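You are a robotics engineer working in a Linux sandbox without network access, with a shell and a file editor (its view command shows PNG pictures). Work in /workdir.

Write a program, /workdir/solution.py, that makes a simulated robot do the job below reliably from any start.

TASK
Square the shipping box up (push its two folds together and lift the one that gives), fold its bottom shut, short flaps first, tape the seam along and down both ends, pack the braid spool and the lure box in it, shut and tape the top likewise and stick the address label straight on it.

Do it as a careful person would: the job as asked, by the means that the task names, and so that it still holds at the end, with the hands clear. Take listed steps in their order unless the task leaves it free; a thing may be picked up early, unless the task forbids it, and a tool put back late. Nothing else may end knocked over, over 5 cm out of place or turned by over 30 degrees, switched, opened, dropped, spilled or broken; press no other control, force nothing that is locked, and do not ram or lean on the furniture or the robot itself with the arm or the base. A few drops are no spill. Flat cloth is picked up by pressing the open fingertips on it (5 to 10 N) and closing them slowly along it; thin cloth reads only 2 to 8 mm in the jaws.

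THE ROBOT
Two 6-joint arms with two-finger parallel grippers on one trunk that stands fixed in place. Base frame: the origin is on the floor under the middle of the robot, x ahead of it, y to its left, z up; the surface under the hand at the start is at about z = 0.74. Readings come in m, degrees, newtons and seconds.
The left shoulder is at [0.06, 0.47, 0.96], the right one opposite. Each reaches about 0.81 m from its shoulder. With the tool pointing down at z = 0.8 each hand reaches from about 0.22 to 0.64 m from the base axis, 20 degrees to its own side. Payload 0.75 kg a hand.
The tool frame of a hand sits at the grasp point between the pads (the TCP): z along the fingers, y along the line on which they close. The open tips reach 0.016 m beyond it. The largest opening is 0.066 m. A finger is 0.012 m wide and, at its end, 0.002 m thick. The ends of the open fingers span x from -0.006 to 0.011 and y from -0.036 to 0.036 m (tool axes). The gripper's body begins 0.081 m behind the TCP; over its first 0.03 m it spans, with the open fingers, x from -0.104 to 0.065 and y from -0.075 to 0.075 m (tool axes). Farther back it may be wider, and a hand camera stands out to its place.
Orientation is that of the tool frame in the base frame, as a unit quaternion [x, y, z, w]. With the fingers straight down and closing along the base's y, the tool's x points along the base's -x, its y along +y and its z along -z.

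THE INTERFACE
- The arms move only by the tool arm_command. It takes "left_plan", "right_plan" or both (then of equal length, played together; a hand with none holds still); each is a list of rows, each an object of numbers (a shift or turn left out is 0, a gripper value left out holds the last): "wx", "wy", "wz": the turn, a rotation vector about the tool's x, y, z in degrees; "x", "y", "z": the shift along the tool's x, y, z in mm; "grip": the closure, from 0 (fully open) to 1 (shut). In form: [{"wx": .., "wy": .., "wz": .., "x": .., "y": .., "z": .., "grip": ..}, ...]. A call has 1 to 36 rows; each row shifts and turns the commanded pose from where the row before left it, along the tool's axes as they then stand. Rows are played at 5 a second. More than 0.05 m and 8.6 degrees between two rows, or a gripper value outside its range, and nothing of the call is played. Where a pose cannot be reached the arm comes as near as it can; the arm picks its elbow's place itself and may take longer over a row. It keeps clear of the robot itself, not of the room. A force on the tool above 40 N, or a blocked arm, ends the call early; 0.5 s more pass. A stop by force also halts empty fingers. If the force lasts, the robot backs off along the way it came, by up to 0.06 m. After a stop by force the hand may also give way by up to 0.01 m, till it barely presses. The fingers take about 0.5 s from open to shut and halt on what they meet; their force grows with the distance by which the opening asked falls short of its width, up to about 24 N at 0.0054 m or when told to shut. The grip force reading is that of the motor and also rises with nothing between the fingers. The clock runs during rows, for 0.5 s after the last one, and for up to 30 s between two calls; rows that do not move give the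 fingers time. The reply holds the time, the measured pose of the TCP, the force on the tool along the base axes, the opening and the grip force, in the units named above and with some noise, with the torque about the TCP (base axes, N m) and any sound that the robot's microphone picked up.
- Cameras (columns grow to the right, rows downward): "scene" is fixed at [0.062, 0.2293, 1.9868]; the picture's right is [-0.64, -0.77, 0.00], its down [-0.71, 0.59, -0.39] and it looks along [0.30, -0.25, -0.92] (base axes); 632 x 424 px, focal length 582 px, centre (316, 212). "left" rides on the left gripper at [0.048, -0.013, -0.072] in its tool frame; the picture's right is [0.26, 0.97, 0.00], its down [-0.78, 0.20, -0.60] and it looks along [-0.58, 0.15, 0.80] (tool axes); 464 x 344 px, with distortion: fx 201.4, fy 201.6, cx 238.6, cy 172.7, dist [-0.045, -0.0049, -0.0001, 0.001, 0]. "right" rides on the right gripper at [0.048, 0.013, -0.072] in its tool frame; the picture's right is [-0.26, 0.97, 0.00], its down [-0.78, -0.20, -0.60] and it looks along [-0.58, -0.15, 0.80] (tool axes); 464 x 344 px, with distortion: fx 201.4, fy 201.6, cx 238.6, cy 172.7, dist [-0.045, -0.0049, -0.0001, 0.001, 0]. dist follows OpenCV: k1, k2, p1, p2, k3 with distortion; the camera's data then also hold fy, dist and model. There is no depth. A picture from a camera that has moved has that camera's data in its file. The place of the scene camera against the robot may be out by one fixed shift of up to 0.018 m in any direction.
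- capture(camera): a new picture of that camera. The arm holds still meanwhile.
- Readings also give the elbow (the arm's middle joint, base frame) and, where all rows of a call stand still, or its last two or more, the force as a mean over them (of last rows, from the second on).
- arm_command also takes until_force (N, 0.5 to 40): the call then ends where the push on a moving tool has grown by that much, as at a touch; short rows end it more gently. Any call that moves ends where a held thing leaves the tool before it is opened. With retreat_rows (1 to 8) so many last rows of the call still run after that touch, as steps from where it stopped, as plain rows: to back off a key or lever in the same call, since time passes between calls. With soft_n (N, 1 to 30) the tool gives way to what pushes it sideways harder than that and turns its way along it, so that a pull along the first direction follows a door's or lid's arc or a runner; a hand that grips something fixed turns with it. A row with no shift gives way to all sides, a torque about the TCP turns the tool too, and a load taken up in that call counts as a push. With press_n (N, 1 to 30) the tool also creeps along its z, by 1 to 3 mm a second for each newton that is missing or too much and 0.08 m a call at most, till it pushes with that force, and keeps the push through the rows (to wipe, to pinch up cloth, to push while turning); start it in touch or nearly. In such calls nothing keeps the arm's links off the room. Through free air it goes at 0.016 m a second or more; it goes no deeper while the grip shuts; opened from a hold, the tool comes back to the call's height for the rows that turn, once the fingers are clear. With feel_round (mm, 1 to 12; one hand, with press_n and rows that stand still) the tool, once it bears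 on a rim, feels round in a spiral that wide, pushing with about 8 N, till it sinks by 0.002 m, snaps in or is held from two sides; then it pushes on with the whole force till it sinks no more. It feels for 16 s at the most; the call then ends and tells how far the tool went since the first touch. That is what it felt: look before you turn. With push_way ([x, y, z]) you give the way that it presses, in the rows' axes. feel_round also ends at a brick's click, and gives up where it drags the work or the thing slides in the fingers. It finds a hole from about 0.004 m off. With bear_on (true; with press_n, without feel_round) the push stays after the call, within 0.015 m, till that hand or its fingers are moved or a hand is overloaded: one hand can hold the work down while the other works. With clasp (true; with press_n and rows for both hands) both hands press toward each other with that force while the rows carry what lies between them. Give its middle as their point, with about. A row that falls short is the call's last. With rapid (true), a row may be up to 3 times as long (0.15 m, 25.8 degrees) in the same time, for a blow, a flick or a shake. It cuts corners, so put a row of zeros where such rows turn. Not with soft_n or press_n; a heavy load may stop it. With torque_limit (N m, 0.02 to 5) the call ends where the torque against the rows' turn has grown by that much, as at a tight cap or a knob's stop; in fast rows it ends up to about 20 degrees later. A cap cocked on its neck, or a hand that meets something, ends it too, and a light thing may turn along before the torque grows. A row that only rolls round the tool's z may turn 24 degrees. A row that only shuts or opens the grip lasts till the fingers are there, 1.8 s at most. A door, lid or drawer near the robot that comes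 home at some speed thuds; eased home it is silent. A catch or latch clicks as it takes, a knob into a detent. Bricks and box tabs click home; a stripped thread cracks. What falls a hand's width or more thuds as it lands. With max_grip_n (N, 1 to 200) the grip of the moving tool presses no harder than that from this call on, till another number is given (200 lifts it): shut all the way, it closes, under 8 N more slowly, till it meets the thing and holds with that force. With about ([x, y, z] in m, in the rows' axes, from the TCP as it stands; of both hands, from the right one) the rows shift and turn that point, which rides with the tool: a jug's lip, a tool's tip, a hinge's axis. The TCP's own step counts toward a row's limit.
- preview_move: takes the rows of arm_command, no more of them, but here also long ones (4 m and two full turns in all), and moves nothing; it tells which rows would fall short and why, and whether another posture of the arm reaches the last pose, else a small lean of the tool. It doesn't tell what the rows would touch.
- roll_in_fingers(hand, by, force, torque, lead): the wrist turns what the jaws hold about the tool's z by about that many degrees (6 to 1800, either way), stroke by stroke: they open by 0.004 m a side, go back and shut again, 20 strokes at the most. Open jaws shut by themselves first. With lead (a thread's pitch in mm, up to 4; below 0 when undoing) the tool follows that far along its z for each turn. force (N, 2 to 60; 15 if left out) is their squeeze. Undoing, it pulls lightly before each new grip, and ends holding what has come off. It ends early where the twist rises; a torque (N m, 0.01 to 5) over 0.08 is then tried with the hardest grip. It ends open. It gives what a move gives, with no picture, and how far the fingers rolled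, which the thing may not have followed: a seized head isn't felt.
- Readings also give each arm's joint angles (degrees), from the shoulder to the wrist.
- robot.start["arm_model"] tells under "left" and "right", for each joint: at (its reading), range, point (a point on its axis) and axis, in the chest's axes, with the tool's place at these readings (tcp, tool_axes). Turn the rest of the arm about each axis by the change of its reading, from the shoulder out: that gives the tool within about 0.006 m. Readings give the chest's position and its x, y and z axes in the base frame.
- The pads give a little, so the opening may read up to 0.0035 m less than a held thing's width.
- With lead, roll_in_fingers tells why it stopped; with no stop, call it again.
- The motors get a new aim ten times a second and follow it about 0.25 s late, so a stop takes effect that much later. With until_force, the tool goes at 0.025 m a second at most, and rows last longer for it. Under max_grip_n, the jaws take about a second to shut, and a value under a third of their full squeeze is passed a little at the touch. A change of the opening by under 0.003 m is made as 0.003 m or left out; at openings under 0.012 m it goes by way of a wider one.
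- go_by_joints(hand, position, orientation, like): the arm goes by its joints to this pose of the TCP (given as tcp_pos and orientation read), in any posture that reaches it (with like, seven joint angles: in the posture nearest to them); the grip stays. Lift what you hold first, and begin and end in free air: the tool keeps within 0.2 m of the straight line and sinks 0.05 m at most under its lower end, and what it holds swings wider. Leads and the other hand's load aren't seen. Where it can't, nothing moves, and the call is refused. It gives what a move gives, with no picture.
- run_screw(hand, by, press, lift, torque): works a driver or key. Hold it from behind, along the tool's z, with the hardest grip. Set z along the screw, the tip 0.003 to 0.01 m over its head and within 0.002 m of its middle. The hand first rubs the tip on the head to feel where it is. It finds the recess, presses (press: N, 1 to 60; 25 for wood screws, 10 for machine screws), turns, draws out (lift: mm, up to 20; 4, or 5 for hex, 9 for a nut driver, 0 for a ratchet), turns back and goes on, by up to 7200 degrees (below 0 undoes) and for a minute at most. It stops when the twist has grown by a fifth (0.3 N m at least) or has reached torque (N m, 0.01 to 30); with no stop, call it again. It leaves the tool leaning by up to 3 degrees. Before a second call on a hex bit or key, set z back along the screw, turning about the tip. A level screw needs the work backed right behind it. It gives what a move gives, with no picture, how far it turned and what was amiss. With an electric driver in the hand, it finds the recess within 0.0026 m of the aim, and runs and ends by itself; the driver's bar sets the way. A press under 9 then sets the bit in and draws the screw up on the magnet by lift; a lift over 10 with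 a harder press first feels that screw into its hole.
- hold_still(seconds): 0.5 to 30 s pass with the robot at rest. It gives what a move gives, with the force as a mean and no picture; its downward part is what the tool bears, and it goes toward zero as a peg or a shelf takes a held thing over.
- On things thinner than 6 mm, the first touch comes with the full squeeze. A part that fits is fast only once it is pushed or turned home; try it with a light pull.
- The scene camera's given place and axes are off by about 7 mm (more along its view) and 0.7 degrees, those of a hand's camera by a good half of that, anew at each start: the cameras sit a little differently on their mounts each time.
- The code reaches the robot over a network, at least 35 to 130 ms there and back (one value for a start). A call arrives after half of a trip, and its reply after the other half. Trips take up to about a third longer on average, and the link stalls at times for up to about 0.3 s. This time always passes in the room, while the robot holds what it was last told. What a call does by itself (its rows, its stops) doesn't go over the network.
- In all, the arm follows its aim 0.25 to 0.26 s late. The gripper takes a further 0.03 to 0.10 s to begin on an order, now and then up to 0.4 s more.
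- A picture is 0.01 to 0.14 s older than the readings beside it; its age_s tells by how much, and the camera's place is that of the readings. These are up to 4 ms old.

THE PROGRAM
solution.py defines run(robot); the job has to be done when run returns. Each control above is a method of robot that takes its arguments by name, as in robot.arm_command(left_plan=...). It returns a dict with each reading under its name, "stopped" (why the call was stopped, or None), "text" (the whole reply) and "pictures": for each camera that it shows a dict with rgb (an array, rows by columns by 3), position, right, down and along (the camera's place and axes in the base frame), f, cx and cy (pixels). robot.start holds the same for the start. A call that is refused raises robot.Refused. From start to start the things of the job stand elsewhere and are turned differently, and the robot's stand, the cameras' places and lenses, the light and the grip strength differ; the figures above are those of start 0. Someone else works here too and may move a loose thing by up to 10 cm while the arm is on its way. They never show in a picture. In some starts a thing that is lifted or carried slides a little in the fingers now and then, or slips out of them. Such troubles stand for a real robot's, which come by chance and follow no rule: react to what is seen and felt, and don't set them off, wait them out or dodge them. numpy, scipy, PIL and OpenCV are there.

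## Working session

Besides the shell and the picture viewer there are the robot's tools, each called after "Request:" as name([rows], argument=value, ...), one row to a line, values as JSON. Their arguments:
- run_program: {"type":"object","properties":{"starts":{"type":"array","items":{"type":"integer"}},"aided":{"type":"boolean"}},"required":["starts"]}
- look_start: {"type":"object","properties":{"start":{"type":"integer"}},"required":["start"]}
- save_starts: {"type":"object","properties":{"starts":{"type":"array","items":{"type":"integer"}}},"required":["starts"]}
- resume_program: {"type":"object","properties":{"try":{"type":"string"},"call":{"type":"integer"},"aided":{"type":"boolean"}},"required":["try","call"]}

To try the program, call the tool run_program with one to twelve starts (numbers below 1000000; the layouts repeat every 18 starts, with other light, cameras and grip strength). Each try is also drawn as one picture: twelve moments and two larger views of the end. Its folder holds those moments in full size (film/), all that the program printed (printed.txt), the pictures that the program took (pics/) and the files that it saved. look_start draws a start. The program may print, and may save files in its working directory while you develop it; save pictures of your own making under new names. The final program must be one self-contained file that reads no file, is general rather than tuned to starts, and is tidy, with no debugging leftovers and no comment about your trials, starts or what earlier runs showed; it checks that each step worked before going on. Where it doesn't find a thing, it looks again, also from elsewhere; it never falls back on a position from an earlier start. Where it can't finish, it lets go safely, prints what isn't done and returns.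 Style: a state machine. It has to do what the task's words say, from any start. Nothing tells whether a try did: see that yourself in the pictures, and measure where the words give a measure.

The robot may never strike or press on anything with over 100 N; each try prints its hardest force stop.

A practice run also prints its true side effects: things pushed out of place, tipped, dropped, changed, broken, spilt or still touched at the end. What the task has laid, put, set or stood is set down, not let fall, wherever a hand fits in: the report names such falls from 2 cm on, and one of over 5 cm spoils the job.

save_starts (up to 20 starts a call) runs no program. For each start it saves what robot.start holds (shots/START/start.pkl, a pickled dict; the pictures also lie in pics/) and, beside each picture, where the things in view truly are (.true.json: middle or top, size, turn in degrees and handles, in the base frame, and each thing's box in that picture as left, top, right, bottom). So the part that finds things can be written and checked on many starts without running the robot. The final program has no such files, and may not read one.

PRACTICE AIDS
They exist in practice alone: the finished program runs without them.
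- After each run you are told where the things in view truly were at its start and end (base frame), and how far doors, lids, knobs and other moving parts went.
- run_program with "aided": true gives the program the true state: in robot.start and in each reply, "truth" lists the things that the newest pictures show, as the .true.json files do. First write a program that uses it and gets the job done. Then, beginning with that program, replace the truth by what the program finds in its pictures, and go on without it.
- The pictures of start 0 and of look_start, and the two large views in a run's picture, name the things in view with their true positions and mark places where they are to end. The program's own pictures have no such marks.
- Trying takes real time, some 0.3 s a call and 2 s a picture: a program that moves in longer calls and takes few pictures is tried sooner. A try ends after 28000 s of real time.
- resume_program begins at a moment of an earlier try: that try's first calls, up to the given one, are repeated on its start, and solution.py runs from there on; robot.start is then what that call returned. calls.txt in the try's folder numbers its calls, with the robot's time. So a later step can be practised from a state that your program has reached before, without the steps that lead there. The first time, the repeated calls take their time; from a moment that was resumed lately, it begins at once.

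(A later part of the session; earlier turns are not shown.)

```bash
cd /workdir; cat src/a_core.py src/c_poses.py
```

```text
"""Squares a flat shipping box, tapes its bottom, packs it, tapes its top and labels it.

The program first calibrates both arms and all cameras on the flat box. From then on it works in
one true frame, finds things by fitting their outlines in the pictures, and runs a state machine
in which every state checks its result before it names the next one.
"""
import itertools
import math
from collections import namedtuple

import cv2
import numpy as np
from scipy.spatial.transform import Rotation

# ---------------------------------------------------------------------------------- geometry

X, Y, Z = np.eye(3)
TABLE = 0.74
HANDS = ('left', 'right')


class Trouble(Exception):
    """A step cannot be carried out."""


def V(*values):
    return np.array(values, float)


def unit(v):
    return np.asarray(v, float) / np.linalg.norm(v)


def sind(degrees):
    return math.sin(math.radians(degrees))


def cosd(degrees):
    return math.cos(math.radians(degrees))


def heading(v):
    return math.degrees(math.atan2(v[1], v[0]))


def wrap(degrees, period=360):
    return (degrees + period / 2) % period - period / 2


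def turn(vector):
    """The rotation matrix of a rotation vector in degrees."""
    return cv2.Rodrigues(np.radians(np.asarray(vector, float)))[0]


def rot(axis, degrees):
    return turn(unit(axis) * degrees)


def turn_of(R):
    return np.degrees(Rotation.from_matrix(R).as_rotvec())


def frame_y(z, y):
    """Axes with the given z, and y as near to the given one as that allows."""
    z = unit(z)
    y = unit(y - z * (y @ z))
    return np.column_stack([np.cross(y, z), y, z])


def frame_x(z, x):
    """Axes with the given z, and x as near to the given one as that allows."""
    z = unit(z)
    x = unit(x - z * (x @ z))
    return np.column_stack([x, np.cross(z, x), z])


DOWN = frame_y(-Z, Y)
TIP = V(0, 0, 0.016)


def lean(toward, degrees, R=DOWN):
    """The tool axes R with the wrist leaning toward a level direction."""
    return rot(np.cross(Z, toward), degrees) @ R


def at(point, R, offset=TIP):
    """The tool pose that puts the fingertips (or another point of the tool) on a point."""
    return point - R @ offset, R


def shifted(pose, by):
    return pose[0] + by, pose[1]


def backed(pose, by):
    return shifted(pose, -by * pose[1][:, 2])


def blend(a, b, part):
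    return a[0] + (b[0] - a[0]) * part, a[1] @ turn(turn_of(a[1].T @ b[1]) * part)


def steps_between(a, b, shift, angle):
    return max(1, math.ceil(np.linalg.norm(b[0] - a[0]) / shift),
               math.ceil(np.linalg.norm(turn_of(a[1].T @ b[1])) / angle))


def line(a, b, n):
    return [blend(a, b, k / n) for k in range(1, n + 1)]


def chain(start, poses, shift=0.03, angle=6.0):
    path = []
    for pose in poses:
        path += line(start, pose, steps_between(start, pose, shift, angle))
        start = pose
    return path


# -------------------------------------------------------------------------------- kinematics

SHOULDER = {'left': V(0.06, 0.47, 0.96), 'right': V(0.06, -0.47, 0.96)}
READING_SIGN = {'left': V(-1, 1, 1, -1, 1, -1), 'right': np.ones(6)}
UPPER_ARM, FOREARM, HAND, ELBOW_KINK, REACH = 0.3059, 0.300, 0.1998, 11.31, 0.598
LOW, HIGH = V(-175, -104, 2, -175, -105, -175), V(175, 70, 178, 175, 126, 175)


def fk(hand, q):
    """The TCP, the tool's axes, the elbow and the wrist at the joint angles q."""
    waist = turn(Z * q[0])
    elbow = SHOULDER[hand] + waist @ turn(Y * (q[1] + ELBOW_KINK)) @ Z * UPPER_ARM
    fore = waist @ turn(Y * (q[1] + q[2]))
    wrist = elbow + fore @ Z * FOREARM
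    R = fore @ turn(Z * q[3]) @ turn(Y * q[4]) @ turn(Z * q[5])
    return wrist + R @ Z * HAND, R, elbow, wrist


def stretch(hand, pose):
    return np.linalg.norm(pose[0] - HAND * pose[1][:, 2] - SHOULDER[hand])


def within_reach(hand, pose):
    """The pose, drawn level toward the shoulder till the arm reaches it."""
    inward = unit((SHOULDER[hand] - pose[0] + HAND * pose[1][:, 2]) * V(1, 1, 0))
    ways = [shifted(pose, by * inward) for by in np.arange(0, 0.15, 0.002)]
    return next((way for way in ways if stretch(hand, way) < REACH), ways[-1])


def ik(hand, pose, near=None):
    """The joint angles that come nearest to a pose; of the two wrists, the one like `near`."""
    w = pose[0] - HAND * pose[1][:, 2] - SHOULDER[hand]
    d = np.clip(np.linalg.norm(w), 0.06, UPPER_ARM + FOREARM - 0.001)
    bend = 180 - math.degrees(math.acos((UPPER_ARM ** 2 + FOREARM ** 2 - d * d) / (2 * UPPER_ARM * FOREARM)))
    raised = math.degrees(math.atan2(math.hypot(w[0], w[1]), w[2])
                          - math.acos((UPPER_ARM ** 2 + d * d - FOREARM ** 2) / (2 * UPPER_ARM * d)))
    M = (turn(Z * heading(w)) @ turn(Y * (raised + bend))).T @ pose[1]
    roll, pitch = heading(M[:, 2]), math.degrees(math.acos(np.clip(M[2, 2], -1, 1)))
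    twist = heading((-M[2, 0], M[2, 1]))
    arm = [heading(w), raised - ELBOW_KINK, bend + ELBOW_KINK]
    both = V(*arm, roll, pitch, twist), V(*arm, wrap(roll + 180), -pitch, wrap(twist + 180))
    return both[0] if near is None else min(both, key=lambda q: np.abs(q - near).sum())


def margin(hand, pose):
    """Roughly how many degrees are left to the nearest limit of the arm at this pose."""
    q = ik(hand, pose)
    return min(np.min(q - LOW), np.min(HIGH - q), (REACH - stretch(hand, pose)) * 300)


def jacobian(hand, q):
    p, R, elbow, wrist = fk(hand, q)
    waist = turn(Z * q[0])
    fore = waist @ turn(Y * (q[1] + q[2]))
    axes = np.array([Z, waist @ Y, waist @ Y, fore @ Z, fore @ turn(Z * q[3]) @ Y, R @ Z])
    points = np.array([SHOULDER[hand], SHOULDER[hand], elbow, wrist, wrist, wrist])
    return np.vstack([np.cross(axes, p - points).T, axes.T])


def slab(x0, x1, y0, y1, z0, z1):
    """A block as its middle, axes and half sizes."""
    return V(x0 + x1, y0 + y1, z0 + z1) / 2, np.eye(3), V(x1 - x0, y1 - y0, z1 - z0) / 2


def rod(a, b, radius):
    along = unit(b - a)
    return (a + b) / 2, frame_y(along, X if abs(along[0]) < 0.9 else Y), V(radius, radius, np.linalg.norm(b - a) / 2)


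def blocks(slabs, p=np.zeros(3), R=np.eye(3)):
    """Blocks given in the frame (p, R), as three arrays in the outer frame."""
    middles, axes, halves = (np.array(column) for column in zip(*slabs))
    return p + middles @ R.T, R @ axes, halves


def joined(*groups):
    return tuple(np.concatenate(column) for column in zip(*groups))


def finger_slabs(opening):
    slabs = [slab(-0.03, 0.03, -0.08, 0.08, -0.11, -0.078)]
    for side, (z0, z1, thick, wide) in itertools.product((1, -1), (
            (-0.01, 0.019, 0.009, 0.012), (-0.035, -0.01, 0.018, 0.02), (-0.08, -0.035, 0.04, 0.027))):
        slabs.append(slab(-wide, wide, *sorted((side * (opening / 2 - 0.003), side * (opening / 2 + thick))), z0, z1))
    return slabs


BODY_SLABS = [slab(0.03, 0.075, -0.035, 0.035, -0.11, -0.065), slab(-0.115, -0.03, -0.035, 0.035, -0.155, -0.1),
              slab(-0.045, 0.045, -0.045, 0.045, -0.23, -0.11)]
HAND_POINTS = np.array([(x, side * y, z) for side in (1, -1) for x, y, z in (
    (0, 0.036, 0.016), (0, 0.046, -0.012), (0, 0.066, -0.05), (0, 0.075, -0.09), (0.065, 0.025, -0.065),
    (0.065, 0.025, -0.11), (-0.11, 0.025, -0.105), (-0.11, 0.025, -0.15), (0, 0.04, -0.2))])


def hand_points(pose):
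    return pose[0] + HAND_POINTS @ pose[1].T


def clearance(points, solids):
    """How far some points stay from some blocks."""
    middles, axes, halves = solids
    return (np.abs((points - middles[:, None]) @ axes) - halves[:, None]).max(2).min()


# ------------------------------------------------------------------------------------ motion

STIFFNESS = V(43, 265, 227, 78, 37, 10.4)       # N m per radian of each joint
FRICTION_LAG = V(0.3, 0.55, 0.5, 0.3, 0.15, 0.3)  # degrees by which each joint trails its aim
MOST_LOAD = V(7, 0.5, 0.5, 7, 3, 0)
WRENCH_STEP = V(1, 1, 2, 0.25, 0.25, 0.25)


class Arm:
    """Turns the true poses that are wanted of one arm into the poses to command.

    The command leads the wanted pose by the arm's calibration, its sag, its friction, and the
    give of its soft joints under the force that the hand is to exert.
    """

    def __init__(self, hand):
        self.hand = hand
        self.zero, self.base = np.zeros(6), np.zeros(3)
        self.way, self.bias, self.load, self.load_goal, self.wrench, self.wrench_goal = np.zeros((6, 6))
        self.q = self.want = self.command = None

    def unload(self):
        self.bias, self.load, self.load_goal, self.wrench, self.wrench_goal = np.zeros((5, 6))

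    def true_pose(self, q):
        p, R = fk(self.hand, q)[:2]
        return p + self.base, R

    def joints(self, pose, near=None):
        return ik(self.hand, shifted(pose, -self.base), near)

    def sag(self, q):
        p, _, elbow, wrist = fk(self.hand, q)
        out = turn(Z * q[0]) @ X
        upper, fore, tool = (elbow - SHOULDER[self.hand]) @ out, (wrist - elbow) @ out, (p - wrist) @ out
        return V(0, 0.4 - 3.2 * upper - 3.0 * fore - 1.3 * tool, -0.55, 0, -0.17 - 2.3 * tool, 0)

    def aim(self, pose):
        q = self.joints(pose, self.q)
        self.way = np.clip(self.way + (q - self.q) / 0.3, -1, 1)
        self.load = self.load + np.clip(self.load_goal - self.load, -0.7, 0.7)
        self.wrench = self.wrench + np.clip(self.wrench_goal - self.wrench, -WRENCH_STEP, WRENCH_STEP)
        give = np.degrees(jacobian(self.hand, q).T @ self.wrench / STIFFNESS)
        motor = q - self.zero + give + self.sag(q) + FRICTION_LAG * self.way + self.bias + self.load
        motor = np.clip(motor, np.maximum(LOW + 1.5, V(-180, -180, ELBOW_KINK + 9, -180, -180, -180)), HIGH - 1.5)
        self.q, self.want, self.command = q, pose, fk(self.hand, motor)[:2]
        return self.command


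class Blocked(Trouble):
    """A move was cut short."""


class Body:
    """The two arms, moved along paths of true poses."""

    def __init__(self, robot):
        self.robot, self.last, self.rips = robot, robot.start, 0
        self.arms = {hand: Arm(hand) for hand in HANDS}
        for hand, arm in self.arms.items():
            arm.q, arm.want = self.joints(hand), self.pose(hand)
            arm.command = arm.want

    def call(self, name, **arguments):
        reply = getattr(self.robot, name)(**arguments)
        if 'left_tcp_pos' in reply:
            self.last = reply
        self.rips += sum(row.count(' rip') for row in reply['text'].split('\n') if row.startswith('heard'))
        return reply

    def read_pose(self, hand):
        return np.array(self.last[hand + '_tcp_pos']), Rotation.from_quat(self.last[hand + '_orientation']).as_matrix()

    def read_joints(self, hand):
        rough = np.delete(self.last[hand + '_joint angles'], 2) * READING_SIGN[hand]
        q = ik(hand, self.read_pose(hand), rough)
        return q if abs(q[4]) > 5 else rough

    def joints(self, hand):
        return self.read_joints(hand) + self.arms[hand].zero

    def pose(self, hand):
        return self.arms[hand].true_pose(self.joints(hand))

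    def want(self, hand):
        return self.arms[hand].want

    def lag(self, hand):
        """Where the hand is, from where it is wanted."""
        return self.pose(hand)[0] - self.want(hand)[0]

    def opening(self, hand):
        return self.last[hand + '_gripper_width']

    def outline(self, seen_by):
        """Blocks round all of the robot that can hide things from a camera."""
        groups = []
        for hand in HANDS:
            _, _, elbow, wrist = fk(hand, self.joints(hand))
            own = hand == seen_by
            groups.append(blocks(finger_slabs(self.opening(hand)) + BODY_SLABS * (not own), *self.pose(hand)))
            groups.append(blocks([rod(SHOULDER[hand], elbow, 0.045), rod(elbow, wrist, 0.04)]))
        return joined(*groups)

    def reset(self, hand, pose=None):
        """Goes through free air to a pose by the joints, which also renews the commanded pose."""
        arm = self.arms[hand]
        pose = pose or self.pose(hand)
        arm.unload()
        arm.q = arm.joints(pose)
        p, R = arm.aim(pose)
        self.call('go_by_joints', hand=hand, position=p.tolist(),
                  orientation=Rotation.from_matrix(R).as_quat().tolist(),
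                  like=np.insert(arm.q * READING_SIGN[hand], 2, 0).tolist())

    def play(self, grip=None, max_grip_n=None, **paths):
        """Plays a path for one or both hands; `grip` gives a hand one closure, or one for each pose."""
        n = max(map(len, paths.values()))
        rows = {hand: [] for hand in paths}
        for i in range(n):
            legs = {hand: (self.want(hand), path[min(i, len(path) - 1)]) for hand, path in paths.items()}
            parts = max(steps_between(*leg, 0.034, 6.2) for leg in legs.values())
            for part in range(1, parts + 1):
                aims = {hand: (self.arms[hand].command, self.arms[hand].aim(blend(*leg, part / parts)))
                        for hand, leg in legs.items()}
                count = max(steps_between(*pair, 0.048, 8.4) for pair in aims.values())
                for hand, pair in aims.items():
                    poses = [pair[0]] + line(*pair, count)
                    for (p0, R0), (p1, R1) in zip(poses, poses[1:]):
                        values = np.r_[R0.T @ (p1 - p0) * 1000, turn_of(R0.T @ R1)].tolist()
                        row = dict(zip(('x', 'y', 'z', 'wx', 'wy', 'wz'), values))
                        if grip and hand in grip:
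                            row['grip'] = float(np.broadcast_to(grip[hand], n)[i])
                        rows[hand].append(row)
        extra = {'max_grip_n': max_grip_n} if max_grip_n else {}
        for first in range(0, max(map(len, rows.values())), 36):
            reply = self.call('arm_command', **{hand + '_plan': plan[first:first + 36] for hand, plan in rows.items()},
                              **extra)
            if reply['stopped'] or 'out of reach' in reply['text']:
                for hand in paths:
                    arm = self.arms[hand]
                    arm.q, arm.want, arm.command = self.joints(hand), self.pose(hand), self.read_pose(hand)
                    arm.unload()
                raise Blocked(reply['stopped'] or 'a pose was out of reach')

    def move(self, step=0.03, rows=1, grip=None, max_grip_n=None, **goals):
        """Takes one or both hands straight to their goals."""
        for hand in grip or {}:
            goals.setdefault(hand, self.want(hand))
        n = max(rows, *(steps_between(self.want(hand), goal, step, 6.0) for hand, goal in goals.items()))
        self.play(grip, max_grip_n, **{hand: line(self.want(hand), goal, n) for hand, goal in goals.items()})

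    def shift(self, step=0.03, **shifts):
        self.move(step, **{hand: shifted(self.want(hand), by) for hand, by in shifts.items()})

    def grip(self, force=None, **closures):
        self.move(rows=6 if force else 4, grip=closures, max_grip_n=force)

    def joint_path(self, hand, goal, floor):
        """A path that is straight in the joints, raised where the hand would sink below the floor."""
        arm = self.arms[hand]
        q0, q1 = arm.q, arm.joints(goal)
        n = math.ceil(np.linalg.norm(q1 - q0) / 6) + 1
        path = [arm.true_pose(q0 + (q1 - q0) * k / n) for k in range(n + 1)]
        points = np.array([hand_points(pose) for pose in path])
        lowest = points[..., 2].min(1)
        ramps = [lowest[end] + 2 * np.linalg.norm((points - points[end])[..., :2], axis=2).max(1) for end in (0, -1)]
        floors = np.minimum(floor, np.minimum(*ramps))
        return [shifted(pose, Z * lift) for pose, lift in zip(path, np.maximum(floors - lowest, 0))][1:]

    def swing(self, floor=1.0, grip=None, **goals):
        """Takes one or both hands through free air to their goals, whatever turn that needs."""
        self.play(grip, **{hand: self.joint_path(hand, goal, floor) for hand, goal in goals.items()})

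    def settle(self, *hands, within=0.0015):
        """Takes out what is left between the wanted and the measured poses, in free air."""
        for _ in range(2):
            off = [hand for hand in hands if np.linalg.norm(self.lag(hand)) > within]
            for hand in off:
                arm = self.arms[hand]
                error = np.clip(arm.q - self.joints(hand), -1.0, 1.0)
                error *= np.abs(error) > 0.08
                arm.way = np.where(error != 0, np.sign(error), arm.way)
                arm.bias = np.clip(arm.bias + 0.5 * error, -1.0, 1.0)
            if off:
                self.play(**{hand: [self.want(hand)] * 2 for hand in off})

    def track(self, every=3, **paths):
        """Plays paths against a side load, which it learns on the way from the joints' give."""
        for first in range(0, max(map(len, paths.values())), every):
            self.play(**{hand: path[first:first + every] or path[-1:] for hand, path in paths.items()})
            for hand in paths:
                arm = self.arms[hand]
                arm.load_goal = np.clip(arm.load + 0.9 * (arm.q - self.joints(hand)), -MOST_LOAD, MOST_LOAD)

    def exert(self, hand, *forces):
        """From the next move on the hand exerts these forces, each given with its offset from the TCP."""
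        self.arms[hand].wrench_goal = sum((np.r_[f, np.cross(offset, f)] for f, offset in forces), np.zeros(6))

    def press(self, hand, force):
        self.exert(hand, (force, np.zeros(3)))

    def relax(self, *hands):
        for hand in hands:
            self.arms[hand].load_goal, self.arms[hand].wrench_goal = np.zeros((2, 6))

    def wait(self, seconds):
        self.call('hold_still', seconds=seconds)


# ------------------------------------------------------------------------ poses at the work

PARK = {'left': (V(0.30, 0.42, 1.05), DOWN), 'right': (V(0.30, -0.52, 1.08), DOWN)}
CAMERA_AT = {'left': V(0.048, -0.013, -0.072), 'right': V(0.048, 0.013, -0.072)}
CAMERA_ALONG = {'left': V(-0.58, 0.15, 0.80), 'right': V(-0.58, -0.15, 0.80)}
TIP_EDGE = V(0.008, 0, 0.016)
PUSH_ROOM = np.array([(x * (0.136 if y < 0.21 else 0.055), side * y, 0.012) for side in (1, -1)
                      for x in np.linspace(-1, 1, 7) for y in np.linspace(0.085, 0.245, 5)])
TRUNK = blocks([slab(-0.2, 0.19, -0.3, 0.3, 0, 0.838)])


def look(hand, target, R, distance, above=14):
    """The pose with the tool axes R whose camera sees the target so many degrees above its middle."""
    along = CAMERA_ALONG[hand]
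    return target - R @ (unit(rot(np.cross(Z, along), -above) @ along) * distance + CAMERA_AT[hand]), R


def blank_hold(hand, box, aside, z):
    """Shut fingers on the flat box; the left ones so far aside, toward their arm."""
    if hand == 'left':
        return at(box.on_front(-0.035, aside, z), box.axes @ lean(V(-0.4, 1, 0), 35, rot(Z, -68) @ DOWN))
    return at(box.on_back(-0.02, -0.06, z), box.axes @ lean(V(0, -1, 0), 15, rot(Z, 68) @ DOWN))


def fold_push(hand, box, out=0.0, up=0.0):
    """Both open fingertips so far outside a fold of the lying box, and so far up from just under it.
    The hand leans out as far as it must to clear the wall and to reach there."""
    side, fold = (1, box.on_front(0, 0.12, -0.004)) if hand == 'left' else (-1, box.on_back(0, -0.12, -0.01))
    way = side * box.axes[:, 1]
    least = max(box.corner - math.degrees(way[2]) - 47, 5) if hand == 'left' else 14
    for leaning in np.linspace(least, 42, 15):
        pose = at(fold + out * way + (up + 0.0001 * (leaning - 14)) * Z, facing(-way, -leaning), TIP_EDGE)
        if stretch(hand, pose) < REACH - 0.008:
            break
    return pose


def slid(box, corner):
    """Where the lying box has slid to when its folds are pushed together to a corner angle."""
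    _, y, z = box.middle
    square = box.moved((0.44, np.clip(-0.31, y - 0.07, y), z), rot(Z, 6))
    return box.toward(square, 1 - cosd(corner) / cosd(box.corner))


def pushed_open(box, corner):
    """The lying box at a corner angle. Near square its left fold rises, to keep the hand there above loose things."""
    level = box.opened(corner)
    tipped = level.moved(level.middle, box.axes @ rot(X, 0.28 * max(corner - 68, 0)))
    tipped.middle += level.on_front(0, -0.12) - tipped.on_front(0, -0.12)
    return tipped


def push_place(box, solids, enough):
    """The flat box at the nearest place where it and the hands at its folds have room."""
    def footprint(one):
        return one.middle + PUSH_ROOM @ one.axes.T

    def room(goal):
        hands = [fold_push(hand, goal, 0.025) for hand in HANDS]
        hands.append(fold_push('left', pushed_open(slid(goal, 85), 85), 0.008))
        points = np.vstack([footprint(goal), *map(hand_points, hands)])
        free = min(clearance(points, solids), farthest + enough - footprint(goal)[:, 0].max(), enough)
        upright = min(-hands[0][1][2, 2], 0.98)
        return 1000 * free + 100 * upright - 60 * np.linalg.norm(footprint(goal) - footprint(box), axis=1).max()
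    farthest = max(0.6, footprint(box)[:, 0].max())
    return max((box.moved((x, box.middle[1] + aside, box.middle[2]), rot(Z, yaw)) for x in np.linspace(0.4, 0.48, 9)
                for aside in np.linspace(-0.1, 0.1, 41) for yaw in range(-8, 13, 4)), key=room)


def back_pinch(box, splay, radius=0.073):
    out = box.axes @ V(-cosd(splay), 0, sind(splay))
    return box.on_back(-0.051, 0.08, 0.002) + radius * out, frame_x(-out, -box.axes[:, 1])


def astride_flap(box):
    """The open right hand round the back flap of the lying box, as low as the trunk allows."""
    pinch = back_pinch(box, 35)
    return shifted(pinch, -np.clip(pinch[0][2] - 0.848, 0.026, 0.034) * Z)


def front_pinch(box, splay, radius=0.062):
    out = box.axes @ V(-cosd(splay), 0, -sind(splay))
    return box.on_front(-0.051, -0.08, -0.002) + radius * out, frame_x(-out, -box.axes[:, 1])


def clear_splay(box):
    """How far the left hand leans out on the front flap to clear the right one on the back flap."""
    return max(60 - 0.85 * box.corner, 14)


def flap_pinch(hand, box, splay):
    """A hand on its long flap of the standing box."""
    return front_pinch(box, splay, 0.068) if hand == 'left' else back_pinch(box, splay, 0.068)


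def back_brace(rim, z):
    """The half-open right hand astride the back flap: one fingertip outside its foot, one on the far short flap."""
    m, S = rim
    return at(m + S @ V(0.06, -0.071 - 0.1 * z, z), lean(S[:, 0], 5, frame_x(-Z, -S[:, 0])))


def short_push(rim, end, inward, z, leaning):
    m, S = rim
    out = S[:, 0] * end
    R = lean(-S[:, 1], 5, lean(out, leaning, rot(Z, -35 if end > 0 else 25) @ frame_y(-Z, -S[:, 0])))
    return at(m + out * (0.12 - inward) + Z * z, R)


def short_sweep(rim, end):
    """Shut fingers fold a short flap in, and on down into the box so that it stays level."""
    path = []
    for fold in range(-25, 126, 6):
        radius = 0.058 - max(fold, 0) * 0.00002
        path.append(short_push(rim, end, radius * sind(fold) - 0.004 * max(0, cosd(fold)),
                               radius * cosd(fold) - 0.002, 19 + 6 * max(0, 1 - fold / 90)))
    deeper = [short_push(rim, end, 0.034, -0.052, 10), short_push(rim, end, 0.014, -0.06, 6)]
    return path + chain(path[-1], deeper, 0.005)


def long_push(rim, side, fold, z=0.0):
    """Shut fingers on the outside of a long flap: the left hand's on the front one (side 1)."""
    m, S = rim
    out = S[:, 1] * side
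    if side > 0:
        R = lean(out, 26, lean(-S[:, 0], 28, frame_x(-Z, 0.6 * out - S[:, 0])))
    else:
        R = lean(out, 38 - 0.3 * min(0, fold) + 0.1 * max(fold, 0), lean(S[:, 0], 18, frame_x(-Z, out)))
    return at(m - 0.052 * S[:, 0] + out * (0.086 - 0.062 * sind(fold) + 0.004 * max(0, cosd(fold)))
              + Z * (0.003 + 0.062 * cosd(fold) + z), R)


def facing(toward, leaning):
    """Tool axes with the wrist and its camera leaning toward a level direction."""
    return lean(toward, leaning, frame_x(-Z, toward))


def wrist_toward(point, toward, leaning):
    return at(point, facing(toward, leaning))


def straddle(rim, across, z):
    """The open left hand with a fingertip on each long flap."""
    m, S = rim
    return wrist_toward(m + S @ V(0.01, across, z), rot(Z, -28) @ -S[:, 0], 45)


def side_hold(rim, z):
    """The left hand on the front flap, clear of the seam."""
    m, S = rim
    return wrist_toward(m + S @ V(-0.03, 0.058, z), rot(Z, 18) @ S[:, 1], 42)


def clasp(hand, key, gap=0.0):
    """Open fingertips on a long wall. The key gives the point between the hands, the box's yaw, its turn
    about the line between the hands, and each hand's slant. Only tips that stand nearly square grip the card."""
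    across = rot(Z, key[3]) @ Y
    out, roll, slant = (across, -12, key[5]) if hand == 'left' else (-across, 30, key[6])
    up = rot(across, key[4] + roll) @ Z
    point = key[:3] + out * (0.087 + gap) + (0.006 * out + 0.02 * Z * (hand == 'left')) * abs(sind(slant))
    return at(point, frame_x(-out * cosd(slant) - up * sind(slant), up))


def end_look(hand, rim):
    """A hand's camera looks at its end of the box."""
    m, S = rim
    if hand == 'left':
        return look(hand, m + S @ V(-0.12, 0, -0.02), facing(S @ unit(V(-1, 0.3, 0)), 25), 0.24, 20)
    return look(hand, m + S @ V(0.12, 0, -0.02), facing(S @ unit(V(1, -0.5, 0)), 22), 0.2, 25)


def nudge(rim, across, z):
    """The open left hand with both fingertips before the front wall."""
    m, S = rim
    return at(m + S @ V(0, across, z), lean(unit(V(-0.4, 1, 0)), 28, frame_x(-Z, S[:, 1])))


def label_pinch(point, along, pitch, slant):
    """The fingers above and below the label's end, which runs on `along` and downward by `pitch`."""
    return at(point, frame_y(along * cosd(pitch) - Z * sind(pitch), -Z) @ rot(Y, -slant))


def label_look(rim):
    m, S = rim
    return look('right', m + 0.03 * S[:, 1], facing(S @ unit(V(0.5, -1, 0)), 0), 0.24, 14)


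def dab(point, S):
    return wrist_toward(point, S @ unit(V(0.5, -1, 0)), 12)


def item_grip(place, offset, turned, leaning, tilt):
    """The left hand on an item, so far from its middle; it leans so much more than it must, and tilts to one side."""
    toward = rot(Z, turned) @ place[1][:, 0]
    return at(place[0] - offset * toward + 0.015 * Z, rot(toward, tilt) @ facing(toward, 25 + leaning))


def roomiest(place, offset, symmetry, solids, enough):
    """The angles of the grip on an item that has the most room, to the blocks and to the arm's limits."""
    def room(angles):
        pose = item_grip(place, offset, *angles)
        free = 1000 * min(clearance(hand_points(pose) + up * Z, solids) for up in (0, 0.025, 0.05))
        limits = min(margin('left', pose), margin('left', shifted(pose, 0.15 * Z)))
        awry = angles[1] ** 2 + angles[2] ** 2
        return min(free, 2 * limits, enough) + 0.1 * min(free, 25) + 0.05 * limits - 0.025 * awry
    return max(itertools.product(range(0, 360, symmetry), (0, 7, 14), range(-21, 22, 7)), key=room)


def gun_axes(S, tilt):
    """The gun's axes over the seam, nose down, tilted so far toward the seam's near end."""
    return rot(S[:, 1], -tilt) @ np.column_stack([-Z, S[:, 0], -S[:, 1]])


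def gun_tool(G, pitch):
    return frame_y(G @ V(cosd(pitch), 0, -sind(pitch)), -G[:, 1])


def gun_grip(gun, raised, tip=V(0.004, 0, -0.018)):
    """Upright fingers on the handle of the gun, which is raised so many degrees about its nose."""
    p, G = gun
    return at(p + G @ (NOSE + rot(Y, raised) @ (tip - NOSE)), gun_tool(G, 90))


def grippable(gun):
    """The gun's pose, turned a little where the wrist's last joint would not reach it."""
    p, G = gun
    off = wrap(heading(G[:, 0]) - heading(p - SHOULDER['right']))
    return p, rot(Z, math.copysign(max(abs(off), 10), off + 2) - off) @ G
```

```bash
cd /workdir; cat dev/P2 dev/S dev/R; dev/S 111 | sed 's/(LIM.-[34]) //g; s/| .*//' | cut -c1-1100
```

```text
#!/bin/bash
# P2 try start fromstate nlines
f=$(ls -d /workdir/runs/$(printf %03d $1)_start$2)/log.txt
awk "/^== $3/{f=1} f" $f | grep -v "cap \|fit \|thing" | sed 's/ [-0-9?]* [-0-9?]* [-0-9?]* [-0-9?]*\]/]/; s/w6[0-9.]* g[01]//g; s/ t[0-9]* |/|/; s/ up 0.00//; s/\[[-0? ]*\]//; s/ end 0 at call.*//' | cut -c1-160 | head -${4:-40}
#!/usr/bin/env python3
# S try : one summary per start
import sys,glob,re,itertools
for d in sorted(glob.glob(f'/workdir/runs/{int(sys.argv[1]):03d}_start*'),key=lambda d:int(d.split('start')[1])):
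    if len(sys.argv)>2 and d.split('start')[1] not in sys.argv[2:]: continue
    L=open(d+'/log.txt').read().split('\n'); out=[]; n=''
    for l in L:
        if l.startswith('#'): n=l.split()[0]
        if l.startswith('=='): w=l.split(); out.append(''.join(x[:2].title() for x in w[1].split('_'))+w[6])
        m=re.search(r'SING. -?\d+|LIM. -([3-9]|\d\d)',l)
        if m: out.append('('+m[0].replace(' ','')+')')
        if '!!' in l:
            if 'heard' in l:
                h=set(re.findall(r'[a-z]+',l.split('heard')[1]))-{'rip','snap'}
                if h: out.append('('+n+','.join(h)+')')
            if 'None' not in l or 'reach' in l: out.append('('+n+l[7:75]+')')
        if 'TAPE' in l: out.append('(T'+','.join(l.split()[2:])[:-3]+')')
        if 'TROUBLE' in l: out.append('('+l.strip()[:60]+')')
    print(d.split('start')[1]+':',' '.join(k for k,_ in itertools.groupby(out)),n,'|',open(d+'/printed.txt').read().strip()[-200:].replace('\n',' '))
#!/bin/bash
# R try start lo hi : calls lo..hi, compact
d=$(printf "/workdir/runs/%03d_start%s" $1 $2)
awk -v lo=$3 -v hi=$4 '/^#/{n=substr($1,2)+0} n>=lo&&n<=hi' $d/log.txt | grep -v ' cap \|  fit ' | sed -E 's/ t[0-9]+ \|/ |/; s/ g[0-9]+//g; s/ up -?[01].0[0-9]//; s/ +!! None//; s/ w6[0-9.]*//g; s/ yaw / y/; s/GUN.*de -?[0-9]+ //; s/ ERR.*//; s/ at call.*//' | { [ -n "$F" ] && cat || sed -E 's/ F [-0-9]* [-0-9]* [-0-9]*//g'; } | sed -E ':a;N;$!ba;s/\n \[.heard: ([a-z, ]*).\]/ <\1>/g' | cut -c1-${C:-150}
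38: Su0 PlBl44 PuFo67 LiFo77 ChOp107 (LIMl-6) PiFl112 LiBl116 TaFrFl120 OpBo127 ChSq133 FoShFl137 FoLoFl147 ChFl182 FeGu183 StTa195 FiTa219 ReGu244 ChGu257 ChTa259 TuOv264 PlBo283 (T-60,0,Fa) PiIt288 PlIt302 PiIt315 PlIt327 ShEn340 FoShFl344 FoShFl354 FoLoFl364 ChFl399 FeGu400 StTa413 FiTa440 ReGu466 ChGu479 ChTa481 PiLa486 LaLa503 PrLa524 Le543 #544 
39: Su0 PlBl44 PuFo66 LiFo77 ChOp107 (LIMl-10) PiFl112 LiBl117 TaFrFl122 OpBo129 ChSq135 FoShFl139 (#143stopped in row 28 (right hand): the force on the tool passed its lim) (TROUBLE in fold_short_flaps) Re143 ShEn146 FoShFl150 (LIMr-6) (LIMl-5) FoShFl160 (LIMr-5) FoLoFl170 ChFl205 FeGu206 StTa218 FiTa242 ReGu268 ChGu281 ChTa283 TuOv289 PlBo308 (T-60,0,Fa) PiIt313 PiIt321 PiIt328 PiIt335 PiIt342 PiIt349 PiIt358 Re365 Le368 #369 
42: Su0 PlBl44 PuFo69 LiFo80 ChOp110 (LIMl-10) PiFl115 LiBl120 TaFrFl125 OpBo132 ChSq138 FoShFl142 ShEn144 FoShFl148 FoLoFl158 (#160stopped in row 9 (right hand): the force on the tool passed its limi) (TROUBLE in fold_long_flaps) Re160 ShEn163 FoShFl167 (LIMl-6) FoShFl177 FoLoFl187 ChFl222 FeGu223 StTa236 FiTa260 ReGu285 ChGu298 ChTa300 TuOv306 TuOv309 PlBo327 (T-60,0,Fa) PiIt332 PlIt345 PuItBa348 PlBo352 (T-60,0,Fa) PiIt357 PlBo368 (T-60,0,Fa) PiIt373 PlIt387 PiIt400 PlIt411 ShEn424 FoShFl428 FoShFl438 FoLoFl448 ChFl483 FeGu484 (#495None ['right hand out of reach, approached as far as the arm can: ro) (TROUBLE in fetch_gun) Re495 ReGu498 ChGu508 ChTa510 (T-100,0,Fa) (T-60,0,Fa) (T-20,0,Fa) (T20,0,Fa) (T60,0,Fa) (T100,0,Fa) (T-122,14,Fa) (T-122,30,Fa) (T-122,47,Fa) (T122,14,Fa) (T122,30,Fa) HoFl516 ChFl523 FeGu524 (LIMr-5) (#535None ['right hand out of reach, approached as far as the arm can: ro) (TROUBLE in fetch_gun) Re535 ReGu538 ChGu548 ChTa550 (T-100,0,Fa) (T-60,0,Fa) (T-20,0,Fa) (T20,0,Fa) (T60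,0,Fa) (T100,0,Fa) (T-122,14,Fa) (T-122,30,Fa) (T-122,47,Fa) (T122,14,Fa) (T122,30,F
49: Su0 PlBl44 PuFo69 LiFo80 ChOp110 (LIMl-11) PiFl115 LiBl120 TaFrFl124 OpBo131 ChSq137 FoShFl141 FoLoFl151 ChFl186 FeGu187 StTa200 FiTa224 ReGu252 ChGu265 ChTa267 TuOv272 PlBo291 (T-60,0,Fa) PiIt296 PlIt307 PiIt320 PlIt334 ShEn347 FoShFl351 FoShFl361 FoLoFl371 ChFl406 FeGu407 StTa420 FiTa447 ReGu475 (#487stopped in row 2 (right hand): the force on the tool passed its limi) (TROUBLE in return_gun) Re487 ReGu490 ChGu492 ChTa494 (T-100,0,Fa) (T-60,0,Fa) (T-122,14,Fa) (T-122,30,Fa) (T-122,47,Fa) HoFl499 ChFl506 FeGu507 StTa518 FiTa542 ReGu570 ChGu583 ChTa585 PiLa590 MaRo594 PiLa600 LaLa616 PrLa636 Le655 #656 
50: Su0 PlBl44 PuFo66 LiFo77 ChOp107 (LIMl-11) PiFl112 LiBl117 TaFrFl121 OpBo128 ChSq134 FoShFl138 FoLoFl148 ChFl183 FeGu184 StTa198 FiTa221 ReGu249 ChGu261 ChTa263 (T-122,47,Fa) HoFl267 ChFl274 FeGu275 StTa289 FiTa312 ReGu340 ChGu352 ChTa354 (T-122,47,Fa) HoFl358 ChFl365 FeGu366 StTa379 FiTa402 ReGu430 ChGu442 ChTa444 TuOv448 PlBo468 (T-60,0,Fa) PiIt473 PlIt485 PiIt498 PlIt511 ShEn524 FoShFl528 FoShFl538 FoLoFl548 ChFl583 FeGu584 StTa597 FiTa620 ReGu648 ChGu660 ChTa662 (T-122,47,Fa) HoFl666 ChFl673 FeGu674 StTa687 FiTa710 ReGu738 ChGu750 ChTa752 (T-122,47,Fa) HoFl756 ChFl763 FeGu764 StTa777 FiTa800 ReGu826 ChGu838 ChTa840 PiLa844 LaLa861 PrLa881 Le900 #901 
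52: Su0 PlBl44 PuFo69 LiFo80 ChOp97 PlBl102 PuFo127 LiFo138 ChOp168 PiFl173 LiBl177 TaFrFl182 OpBo189 ChSq195 FoShFl199 FoLoFl209 ChFl244 FeGu245 StTa258 FiTa282 ReGu310 ChGu323 ChTa325 TuOv330 PlBo349 (T-60,0,Fa) PiIt354 PlIt366 PiIt379 PlIt390 ShEn403 FoShFl407 FoShFl417 FoLoFl427 ChFl462 FeGu463 StTa474 FiTa498 ReGu525 ChGu538 ChTa540 PiLa545 LaLa561 PrLa583 Le602 #603 
53: Su0 PlBl44 PuFo67 LiFo77 ChOp94 PlBl99 PuFo123 LiFo133 ChOp163 (LIMl-11) PiFl168 LiBl173 TaFrFl177 OpBo184 ChSq190 FoShFl194 FoLoFl204 ChFl239 FeGu240 StTa253 FiTa277 ReGu304 ChGu317 ChTa319 TuOv325 PlBo344 (T-60,0,Fa) PiIt349 PlIt362 PiIt375 PlIt387 ShEn400 FoShFl404 FoShFl414 FoLoFl424 ChFl459 FeGu460 StTa473 FiTa497 ReGu523 ChGu536 ChTa538 PiLa543 LaLa560 PrLa579 Le598 #599 
54: Su0 PlBl44 PuFo68 LiFo79 ChOp95 PlBl100 PuFo126 LiFo137 ChOp167 (LIMl-9) PiFl172 LiBl176 TaFrFl181 OpBo188 ChSq194 FoShFl198 FoLoFl208 ChFl243 FeGu244 (#255stopped in row 18 (right hand): the held thing left the tool; the co) (TROUBLE in fetch_gun) Re255 ReGu258 ChGu268 ChTa270 (T-100,0,Fa) (T-20,0,Fa) (T20,0,Fa) (T60,0,Fa) (T100,0,Fa) (T-122,14,Fa) (T-122,30,Fa) (T-122,47,Fa) (T122,14,Fa) (T122,30,Fa) (T122,47,Fa) HoFl275 ChFl282 FeGu283 StTa295 FiTa319 ReGu347 ChGu360 ChTa362 TuOv367 PlBo387 (T-60,0,Fa) PiIt392 PlIt403 PiIt417 PlIt427 ShEn440 FoShFl444 FoShFl454 FoLoFl464 ChFl499 FeGu500 StTa512 FiTa539 ReGu567 ChGu580 ChTa582 (T-122,14,Fa) (T-122,30,Fa) HoFl587 ChFl594 FeGu595 StTa608 FiTa632 ReGu660 ChGu673 ChTa675 PiLa680 LaLa696 PrLa718 Le737 #738 
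58: Su0 PlBl44 PlBl68 PuFo92 LiFo103 ChOp119 PlBl124 PuFo148 LiFo159 ChOp187 (LIMl-11) PiFl192 LiBl197 TaFrFl202 OpBo209 ChSq215 FoShFl219 FoLoFl229 (#231stopped in row 9 (right hand): the force on the tool passed its limi) (TROUBLE in fold_long_flaps) Re231 ShEn234 FoShFl238 (LIMl-5) (LIMl-11) (#244None ['left hand out of reach, approached as far as the arm can: row) (TROUBLE in fold_short_flaps) Re244 ShEn247 FoShFl251 FoLoFl261 ChFl296 FeGu297 StTa308 FiTa332 ReGu360 ChGu373 ChTa375 TuOv380 PlBo400 (T-60,0,Fa) PiIt405 PlIt417 PiIt430 PlIt442 ShEn455 FoShFl459 FoShFl469 FoLoFl479 ChFl514 FeGu515 StTa528 FiTa552 ReGu578 ChGu591 ChTa593 PiLa599 LaLa616 PrLa637 Le656 #657 
61: Su0 PlBl44 PuFo67 LiFo77 ChOp106 (LIMl-7) PiFl111 LiBl115 TaFrFl120 OpBo127 ChSq133 FoShFl137 FoLoFl147 (#149stopped in row 9 (right hand): the force on the tool passed its limi) (TROUBLE in fold_long_flaps) Re149 ShEn152 FoShFl156 FoLoFl166 (#168stopped in row 8 (right hand): the force on the tool passed its limi) (TROUBLE in fold_long_flaps) Re168 ShEn171 FoShFl175 (LIMl-5) (LIMl-11) FoShFl185 (#189None ['right hand out of reach, approached as far as the arm can: ro) (TROUBLE in fold_short_flaps) Re189 (#190None ['right hand out of reach, approached as far as the arm can: ro) (TROUBLE in recover) Re190 (#191None ['right hand out of reach, approached as far as the arm can: ro) (TROUBLE in recover) Re191 (#192None ['right hand out of reach, approached as far as the arm can: ro) (TROUBLE in recover) Re192 (#193None ['right hand out of reach, approached as far as the arm can: ro) (TROUBLE in recover) Re193 (#194None ['right hand out of reach, approached as far as the arm can: ro) (TROUBLE in recover) Re194 (#195None ['right hand out of reach, approached as far as the arm can: ro) (
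65: Su0 PlBl44 PuFo67 LiFo78 ChOp96 PlBl101 PuFo125 LiFo135 ChOp164 (LIMl-10) PiFl169 LiBl174 (#175None ['left hand out of reach, approached as far as the arm can: row) (TROUBLE in lift_blank) Re175 (#178None ['left hand out of reach, approached as far as the arm can: row) (TROUBLE in recover) Re178 (#179None ['left hand out of reach, approached as far as the arm can: row) (TROUBLE in recover) Re179 (#180None ['left hand out of reach, approached as far as the arm can: row) (TROUBLE in recover) Re180 (#181None ['left hand out of reach, approached as far as the arm can: row) (TROUBLE in recover) Re181 (LIMl-5) (#182None ['left hand out of reach, approached as far as the arm can: row) (TROUBLE in recover) Re182 (#183None ['left hand out of reach, approached as far as the arm can: row) (TROUBLE in recover) Re183 (#184None ['left hand out of reach, approached as far as the arm can: row) (TROUBLE in recover) Re184 (#185None ['left hand out of reach, approached as far as the arm can: row) (TROUBLE in recover) Le185 (#186None ['left hand out of reach, approached as far as the arm can: row) (
66: Su0 PlBl44 PuFo67 LiFo78 ChOp95 PlBl100 PuFo111 LiFo122 (#130stopped in row 5 (left hand): the force on the tool passed its limit) (TROUBLE in lift_fold) Re130 ChOp133 (LIMl-5) PlBl138 PuFo161 LiFo171 ChOp201 (LIMl-9) PiFl206 LiBl211 TaFrFl216 OpBo223 ChSq229 FoShFl233 FoLoFl243 ChFl278 FeGu279 (LIMr-7) StTa292 FiTa316 ReGu344 (LIMr-6) (LIMr-5) ChGu357 ChTa359 (T-122,14,Fa) (T-122,30,Fa) (T-122,47,Fa) HoFl365 ChFl372 FeGu373 (LIMr-8) StTa386 FiTa410 ReGu438 ChGu451 ChTa453 (T-122,14,Fa) (T-122,30,Fa) (T-122,47,Fa) HoFl459 ChFl466 FeGu467 (LIMr-9) StTa478 FiTa502 ReGu530 (LIMr-5) ChGu543 ChTa545 (T-122,14,Fa) (T-122,30,Fa) HoFl551 ChFl558 FeGu559 (LIMr-9) StTa572 FiTa596 ReGu624 (LIMr-6)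 (LIMr-5) ChGu637 ChTa639 (T-122,30,Fa) HoFl645 ChFl652 FeGu653 (LIMr-9) StTa666 FiTa690 ReGu718 (LIMr-6) (LIMr-5) ChGu731 ChTa733 (T-122,30,Fa) HoFl739 ChFl746 FeGu747 (LIMr-9) StTa760 FiTa784 ReGu812 ChGu825 ChTa827 (T-122,30,Fa) HoFl833 ChFl840 FeGu841 (LIMr-9) StTa852 FiTa876 ReGu904 (LIMr-5) ChGu917 ChTa919 (T-122,30,Fa) HoFl925 Re932 Le935 #936 
```

```bash
cd /workdir; cat dev/wrap.py; ls runs | tail -15
```

```text
# ======== development wrapper
import pickle,time
np.set_printoptions(suppress=True,linewidth=200)
LOG=open('log.txt','w')
def log(*a): print(*a,file=LOG,flush=True)
class D: n=0; truth=[]; job=None; hist={}; pics=[]; cpu=0
def mm(v): return ' '.join(str(int(round(x*1000))) for x in v)
def thing(name): return next((t for t in D.truth or [] if t['name']==name),None)
def true_box():
    T=D.truth or []
    W={t['name'].split()[2]:t for t in T if t['name'].startswith('shipping box') and t['name'].endswith('wall') and 'axis' in t}
    F={t['name'].split()[2]+t['name'].split()[3][0]:t for t in T if t['name'].startswith('shipping box') and t['name'].endswith('flap')}
    if not W or not F: return None
    k,w=next(iter(W.items())); x=-unit(w['axis']); al=w['now'] if k!='back' else 180-w['now']; fl=np.full(8,np.nan); out=[]
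    for name,t in F.items():
        ax=unit(t['axis']); ax=unit(ax-x*(ax@x)); side=name[:-1]; s=1 if name[-1]=='b' else -1; tdir=ax*s
        fl[(0 if s>0 else 4)+('front','left','back','right').index(side)]=t['now']
        y={'front':tdir,'back':-tdir,'left':rot(x,-(180-al))@tdir,'right':rot(x,al)@tdir}[side]
        B=np.column_stack([x,y,np.cross(x,y)]); d=V(0,-cosd(al),sind(al))*0.17; n=V(0,sind(al),cosd(al))*0.002
        m={'front':V(0,0,-.002),'back':d+V(0,0,0.002),'left':V(0,.12,0)+d/2+n,'right':V(0,-.12,0)+d/2-n}[side]
        out.append((V(*t['pivot'])-B@(m-d/2+V(-s*(0.051 if side in('front','back') else 0.047),0,0)),B))
    u,_,vt=np.linalg.svd(sum(o[1] for o in out))
    b=Box(np.mean([o[0] for o in out],0),u@vt,al,fl)
    return Box(b.middle,b.axes@rot(Z,180),180-al,fl[[4,7,6,5,0,3,2,1]]) if b.axes[2,0]>0.5 else b
def fl(b): return ' '.join('?' if np.isnan(v) else f'{v:.0f}' for v in b.flaps)
def boxline(b): return f"{mm(b.middle)} yaw {heading(b.axes[:,1]):.0f} up {b.axes[2,0]:.2f} c{b.corner:.0f} [{fl(b)}]"
def true_gun(tool,shift=0):
    t=thing('red tape gun')
    if not t: return None
    P,R=tool; c=V(*t['centre'])+shift; h=V(*t['handles'][0])+shift; gy=-R[:,1]; d=c-h; gx=unit(d-gy*(d@gy)); gz=np.cross(gx,gy)
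    de=math.degrees(math.atan2(d@gy,d@gx))-10.4; G=rot(gz,de)@np.column_stack([gx,gy,gz])
    return c+G@V(-0.05,-0.017,0),G,math.degrees(math.atan2(gx@R[:,0],gx@R[:,2])),de
_call=Body.call; D.was=''
def call(self,name,**kw):
    r=_call(self,name,**kw); D.n+=1
    if 'truth' in r: D.truth=r['truth']
    if name=='capture': log(f"#{D.n} cap {kw['camera']}"); return r
    hands=[h for h in HANDS if h+'_plan' in kw or kw.get('hand')==h]
    o=f"#{D.n} t{r['t']:.0f}"
    for h in hands: o+=f" |{h[0]} {mm(self.pose(h)[0])} e {mm(self.lag(h))} F {' '.join(f'{v:.0f}' for v in r[h+'_ft_force'])} w{self.opening(h)*1000:.1f} g{r[h+'_grip_force']:.0f}"
    if 'right' in hands and 0.015<self.opening('right')<0.03 and thing('red tape gun'):
        tool=self.pose('right'); g=true_gun(tool,getattr(D.job,'dev_shift',0)); o+=f" GUN {mm(tool[1].T@(g[0]-tool[0]))} psi {g[2]:.0f} de {g[3]:.0f}"
        b=true_box()
        if b and g[0][2]>0.9:
            m=b.middle+0.051*Z+getattr(D.job,'dev_shift',0); S=rot(Z,wrap(heading(b.axes[:,1])+35,180)-35); gx=S.T@g[1][:,0]
            o+=f" Q {mm(S.T@(g[0]+g[1]@V(0.19,-0.033,0.003)-m))} tilt {math.degrees(math.atan2(gx[0],-gx[2])):.0f} off {math.degrees(math.asin(gx[1])):.0f}"
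    for h,(a,b) in D.worst.items():
        if a<8: o+=f" SING{h[0]} {a:.0f}"
        if b<3: o+=f" LIM{h[0]} {b:.0f}"
    D.worst={}
    b=true_box(); now=boxline(b) if b else ''
    if D.job and D.job.state in('pick_item','place_item','pick_label','lay_label','press_label','make_room','turn_over'):
        for k in (['address label'] if 'label' in D.job.state else ['braid spool','lure box']):
            t=thing(k); v=t and f" {k[:1].upper()} {mm(t['centre'])} y{t['yaw']:.0f} t{t['tilt']:.0f}"
            if v and v!=D.__dict__.get(k): o+=v; setattr(D,k,v)
    if now!=D.was: o+=' || '+now
    D.was=now; log(o)
    extra=[l for l in r['text'].split('\n') if not l.startswith(('t:','left_','right_','chest','left joints','right joints','stops so far','stopped in'))]
    if extra or r['stopped']: log('    !!',str(r['stopped'])[:150],str(extra)[:260])
    return r
Body.call=call
_aim=Arm.aim; D.worst={}
def aim(self,pose):
    r=_aim(self,pose); a,b=D.worst.get(self.hand,(99,99)); D.worst[self.hand]=min(a,self.q[4]),min(b,margin(self.hand,pose)); return r
Arm.aim=aim
_take=Eyes.take
def take(self,*cams):
    ps=_take(self,*cams)
    for p in ps: pickle.dump((p.camera,np.clip(p.rgb,0,255).astype('u1'),p.f,p.centre,p.pose,getattr(p,'tool',None),p.screens,D.truth),open(f'p{D.n-len(ps)+1+ps.index(p):04d}.pkl','wb'))
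    return ps
Eyes.take=take
_fit=Shape.fit
def fit(self,pictures,values,spread,*a,**k):
    r=_fit(self,pictures,values,spread,*a,**k); log(f"      fit {self.colour} share {r[1]:.2f}"); return r
Shape.fit=fit
_see=Job.see_box
def see(self,*a,**k):
    b=_see(self,*a,**k); t=true_box()
    if t and not hasattr(self,'dev_shift'): self.dev_shift=(b.middle-t.middle)*V(1,1,0)
    log('      seen',boxline(b),*(('ERR',mm(b.middle-t.middle),turn_of(b.axes@t.axes.T).round(1),f'c{b.corner-t.corner:.0f}') if t else ())); return b
Job.see_box=see
_roller=Job.see_roller
def roller(self,*a):
    r=_roller(self,*a); log('      roller',mm(r),'held',mm(self.held[0]),round(math.degrees(math.acos(self.held[1][2,0]))),'aside',round(self.aside*1000)); return r
Job.see_roller=roller
_tfit=Thing.refit
def tfit(self,*a):
    r=_tfit(self,*a); log('      thing',mm(r[0][0]),round(heading(r[0][1][:,0]))); return r
Thing.refit=tfit
_ts=tape_shown
def tape_shown(p,rim,a,d):
    r=_ts(p,rim,a,d)
    if not r: log('      TAPE missing',round(a*1000),round(d*1000),r)
    return r
_step=Job.step
def step(self,state):
    robot=self.body.robot; last=self.body.last; self.body.robot=None; self.body.last=None
    D.hist[D.n]=(state,pickle.dumps(Job.__dict__ and flatten(self))); self.body.robot=robot; self.body.last=last; pickle.dump(D.hist,open('hist.pkl','wb'))
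    log(f"== {state} end {self.end} at call {D.n} cpu {time.process_time():.0f}")
    if state==STOP[0] and self.end==STOP[1]: return None
    r=_step(self,state)
    if r=='recover': log('   TROUBLE in',state)
    if state=='survey':
        for k,e in self.eyes.errors.items(): log('   ',k,(e*np.where(np.abs(Eyes.ARM_SPREAD[-len(e):])<0.1,1000,1)).round(1))
    return r
Job.step=step
def flatten(o):
    if type(o).__name__ in('Job','Body','Eyes','Arm','Box','Gun','Item'): return ('@',type(o).__name__,{k:flatten(v) for k,v in o.__dict__.items() if not(isinstance(o,Eyes) and k=='body') and k not in('seen','pictures')})
    if isinstance(o,dict): return {k:flatten(v) for k,v in o.items()}
    return o
def restore(o,into=None):
    if isinstance(o,tuple) and len(o)==3 and isinstance(o[0],str) and o[0]=='@':
        x=into if into is not None else object.__new__(globals()[o[1]])
        for k,v in o[2].items():
            if k not in('robot','last'): setattr(x,k,restore(v,getattr(x,k,None) if k in('body','eyes') else None))
        return x
    if isinstance(o,dict): return {k:restore(v) for k,v in o.items()}
    return o
def run(robot):
    D.truth=robot.start.get('truth')
    if RESUME:
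        D.n=RESUME[0]
        if 'left_tcp_pos' not in robot.start: robot.start=robot.hold_still(seconds=0.5); D.n+=1
    job=D.job=Job(robot)
    if RESUME:
        job.dev_shift=V(-0.006,0.001,0)
        restore(pickle.loads(RESUME[1]),job); job.visits[job.state,job.end+job.packed]-=1; job.state=RESUME[2] or job.state
    try: job.run()
    except Exception as e:
        import traceback; log(traceback.format_exc()); print('EXC',repr(e)[:200])
110_start48
110_start51
110_start62
111_start38
111_start39
111_start42
111_start49
111_start50
111_start52
111_start53
111_start54
111_start58
111_start61
111_start65
111_start66
```

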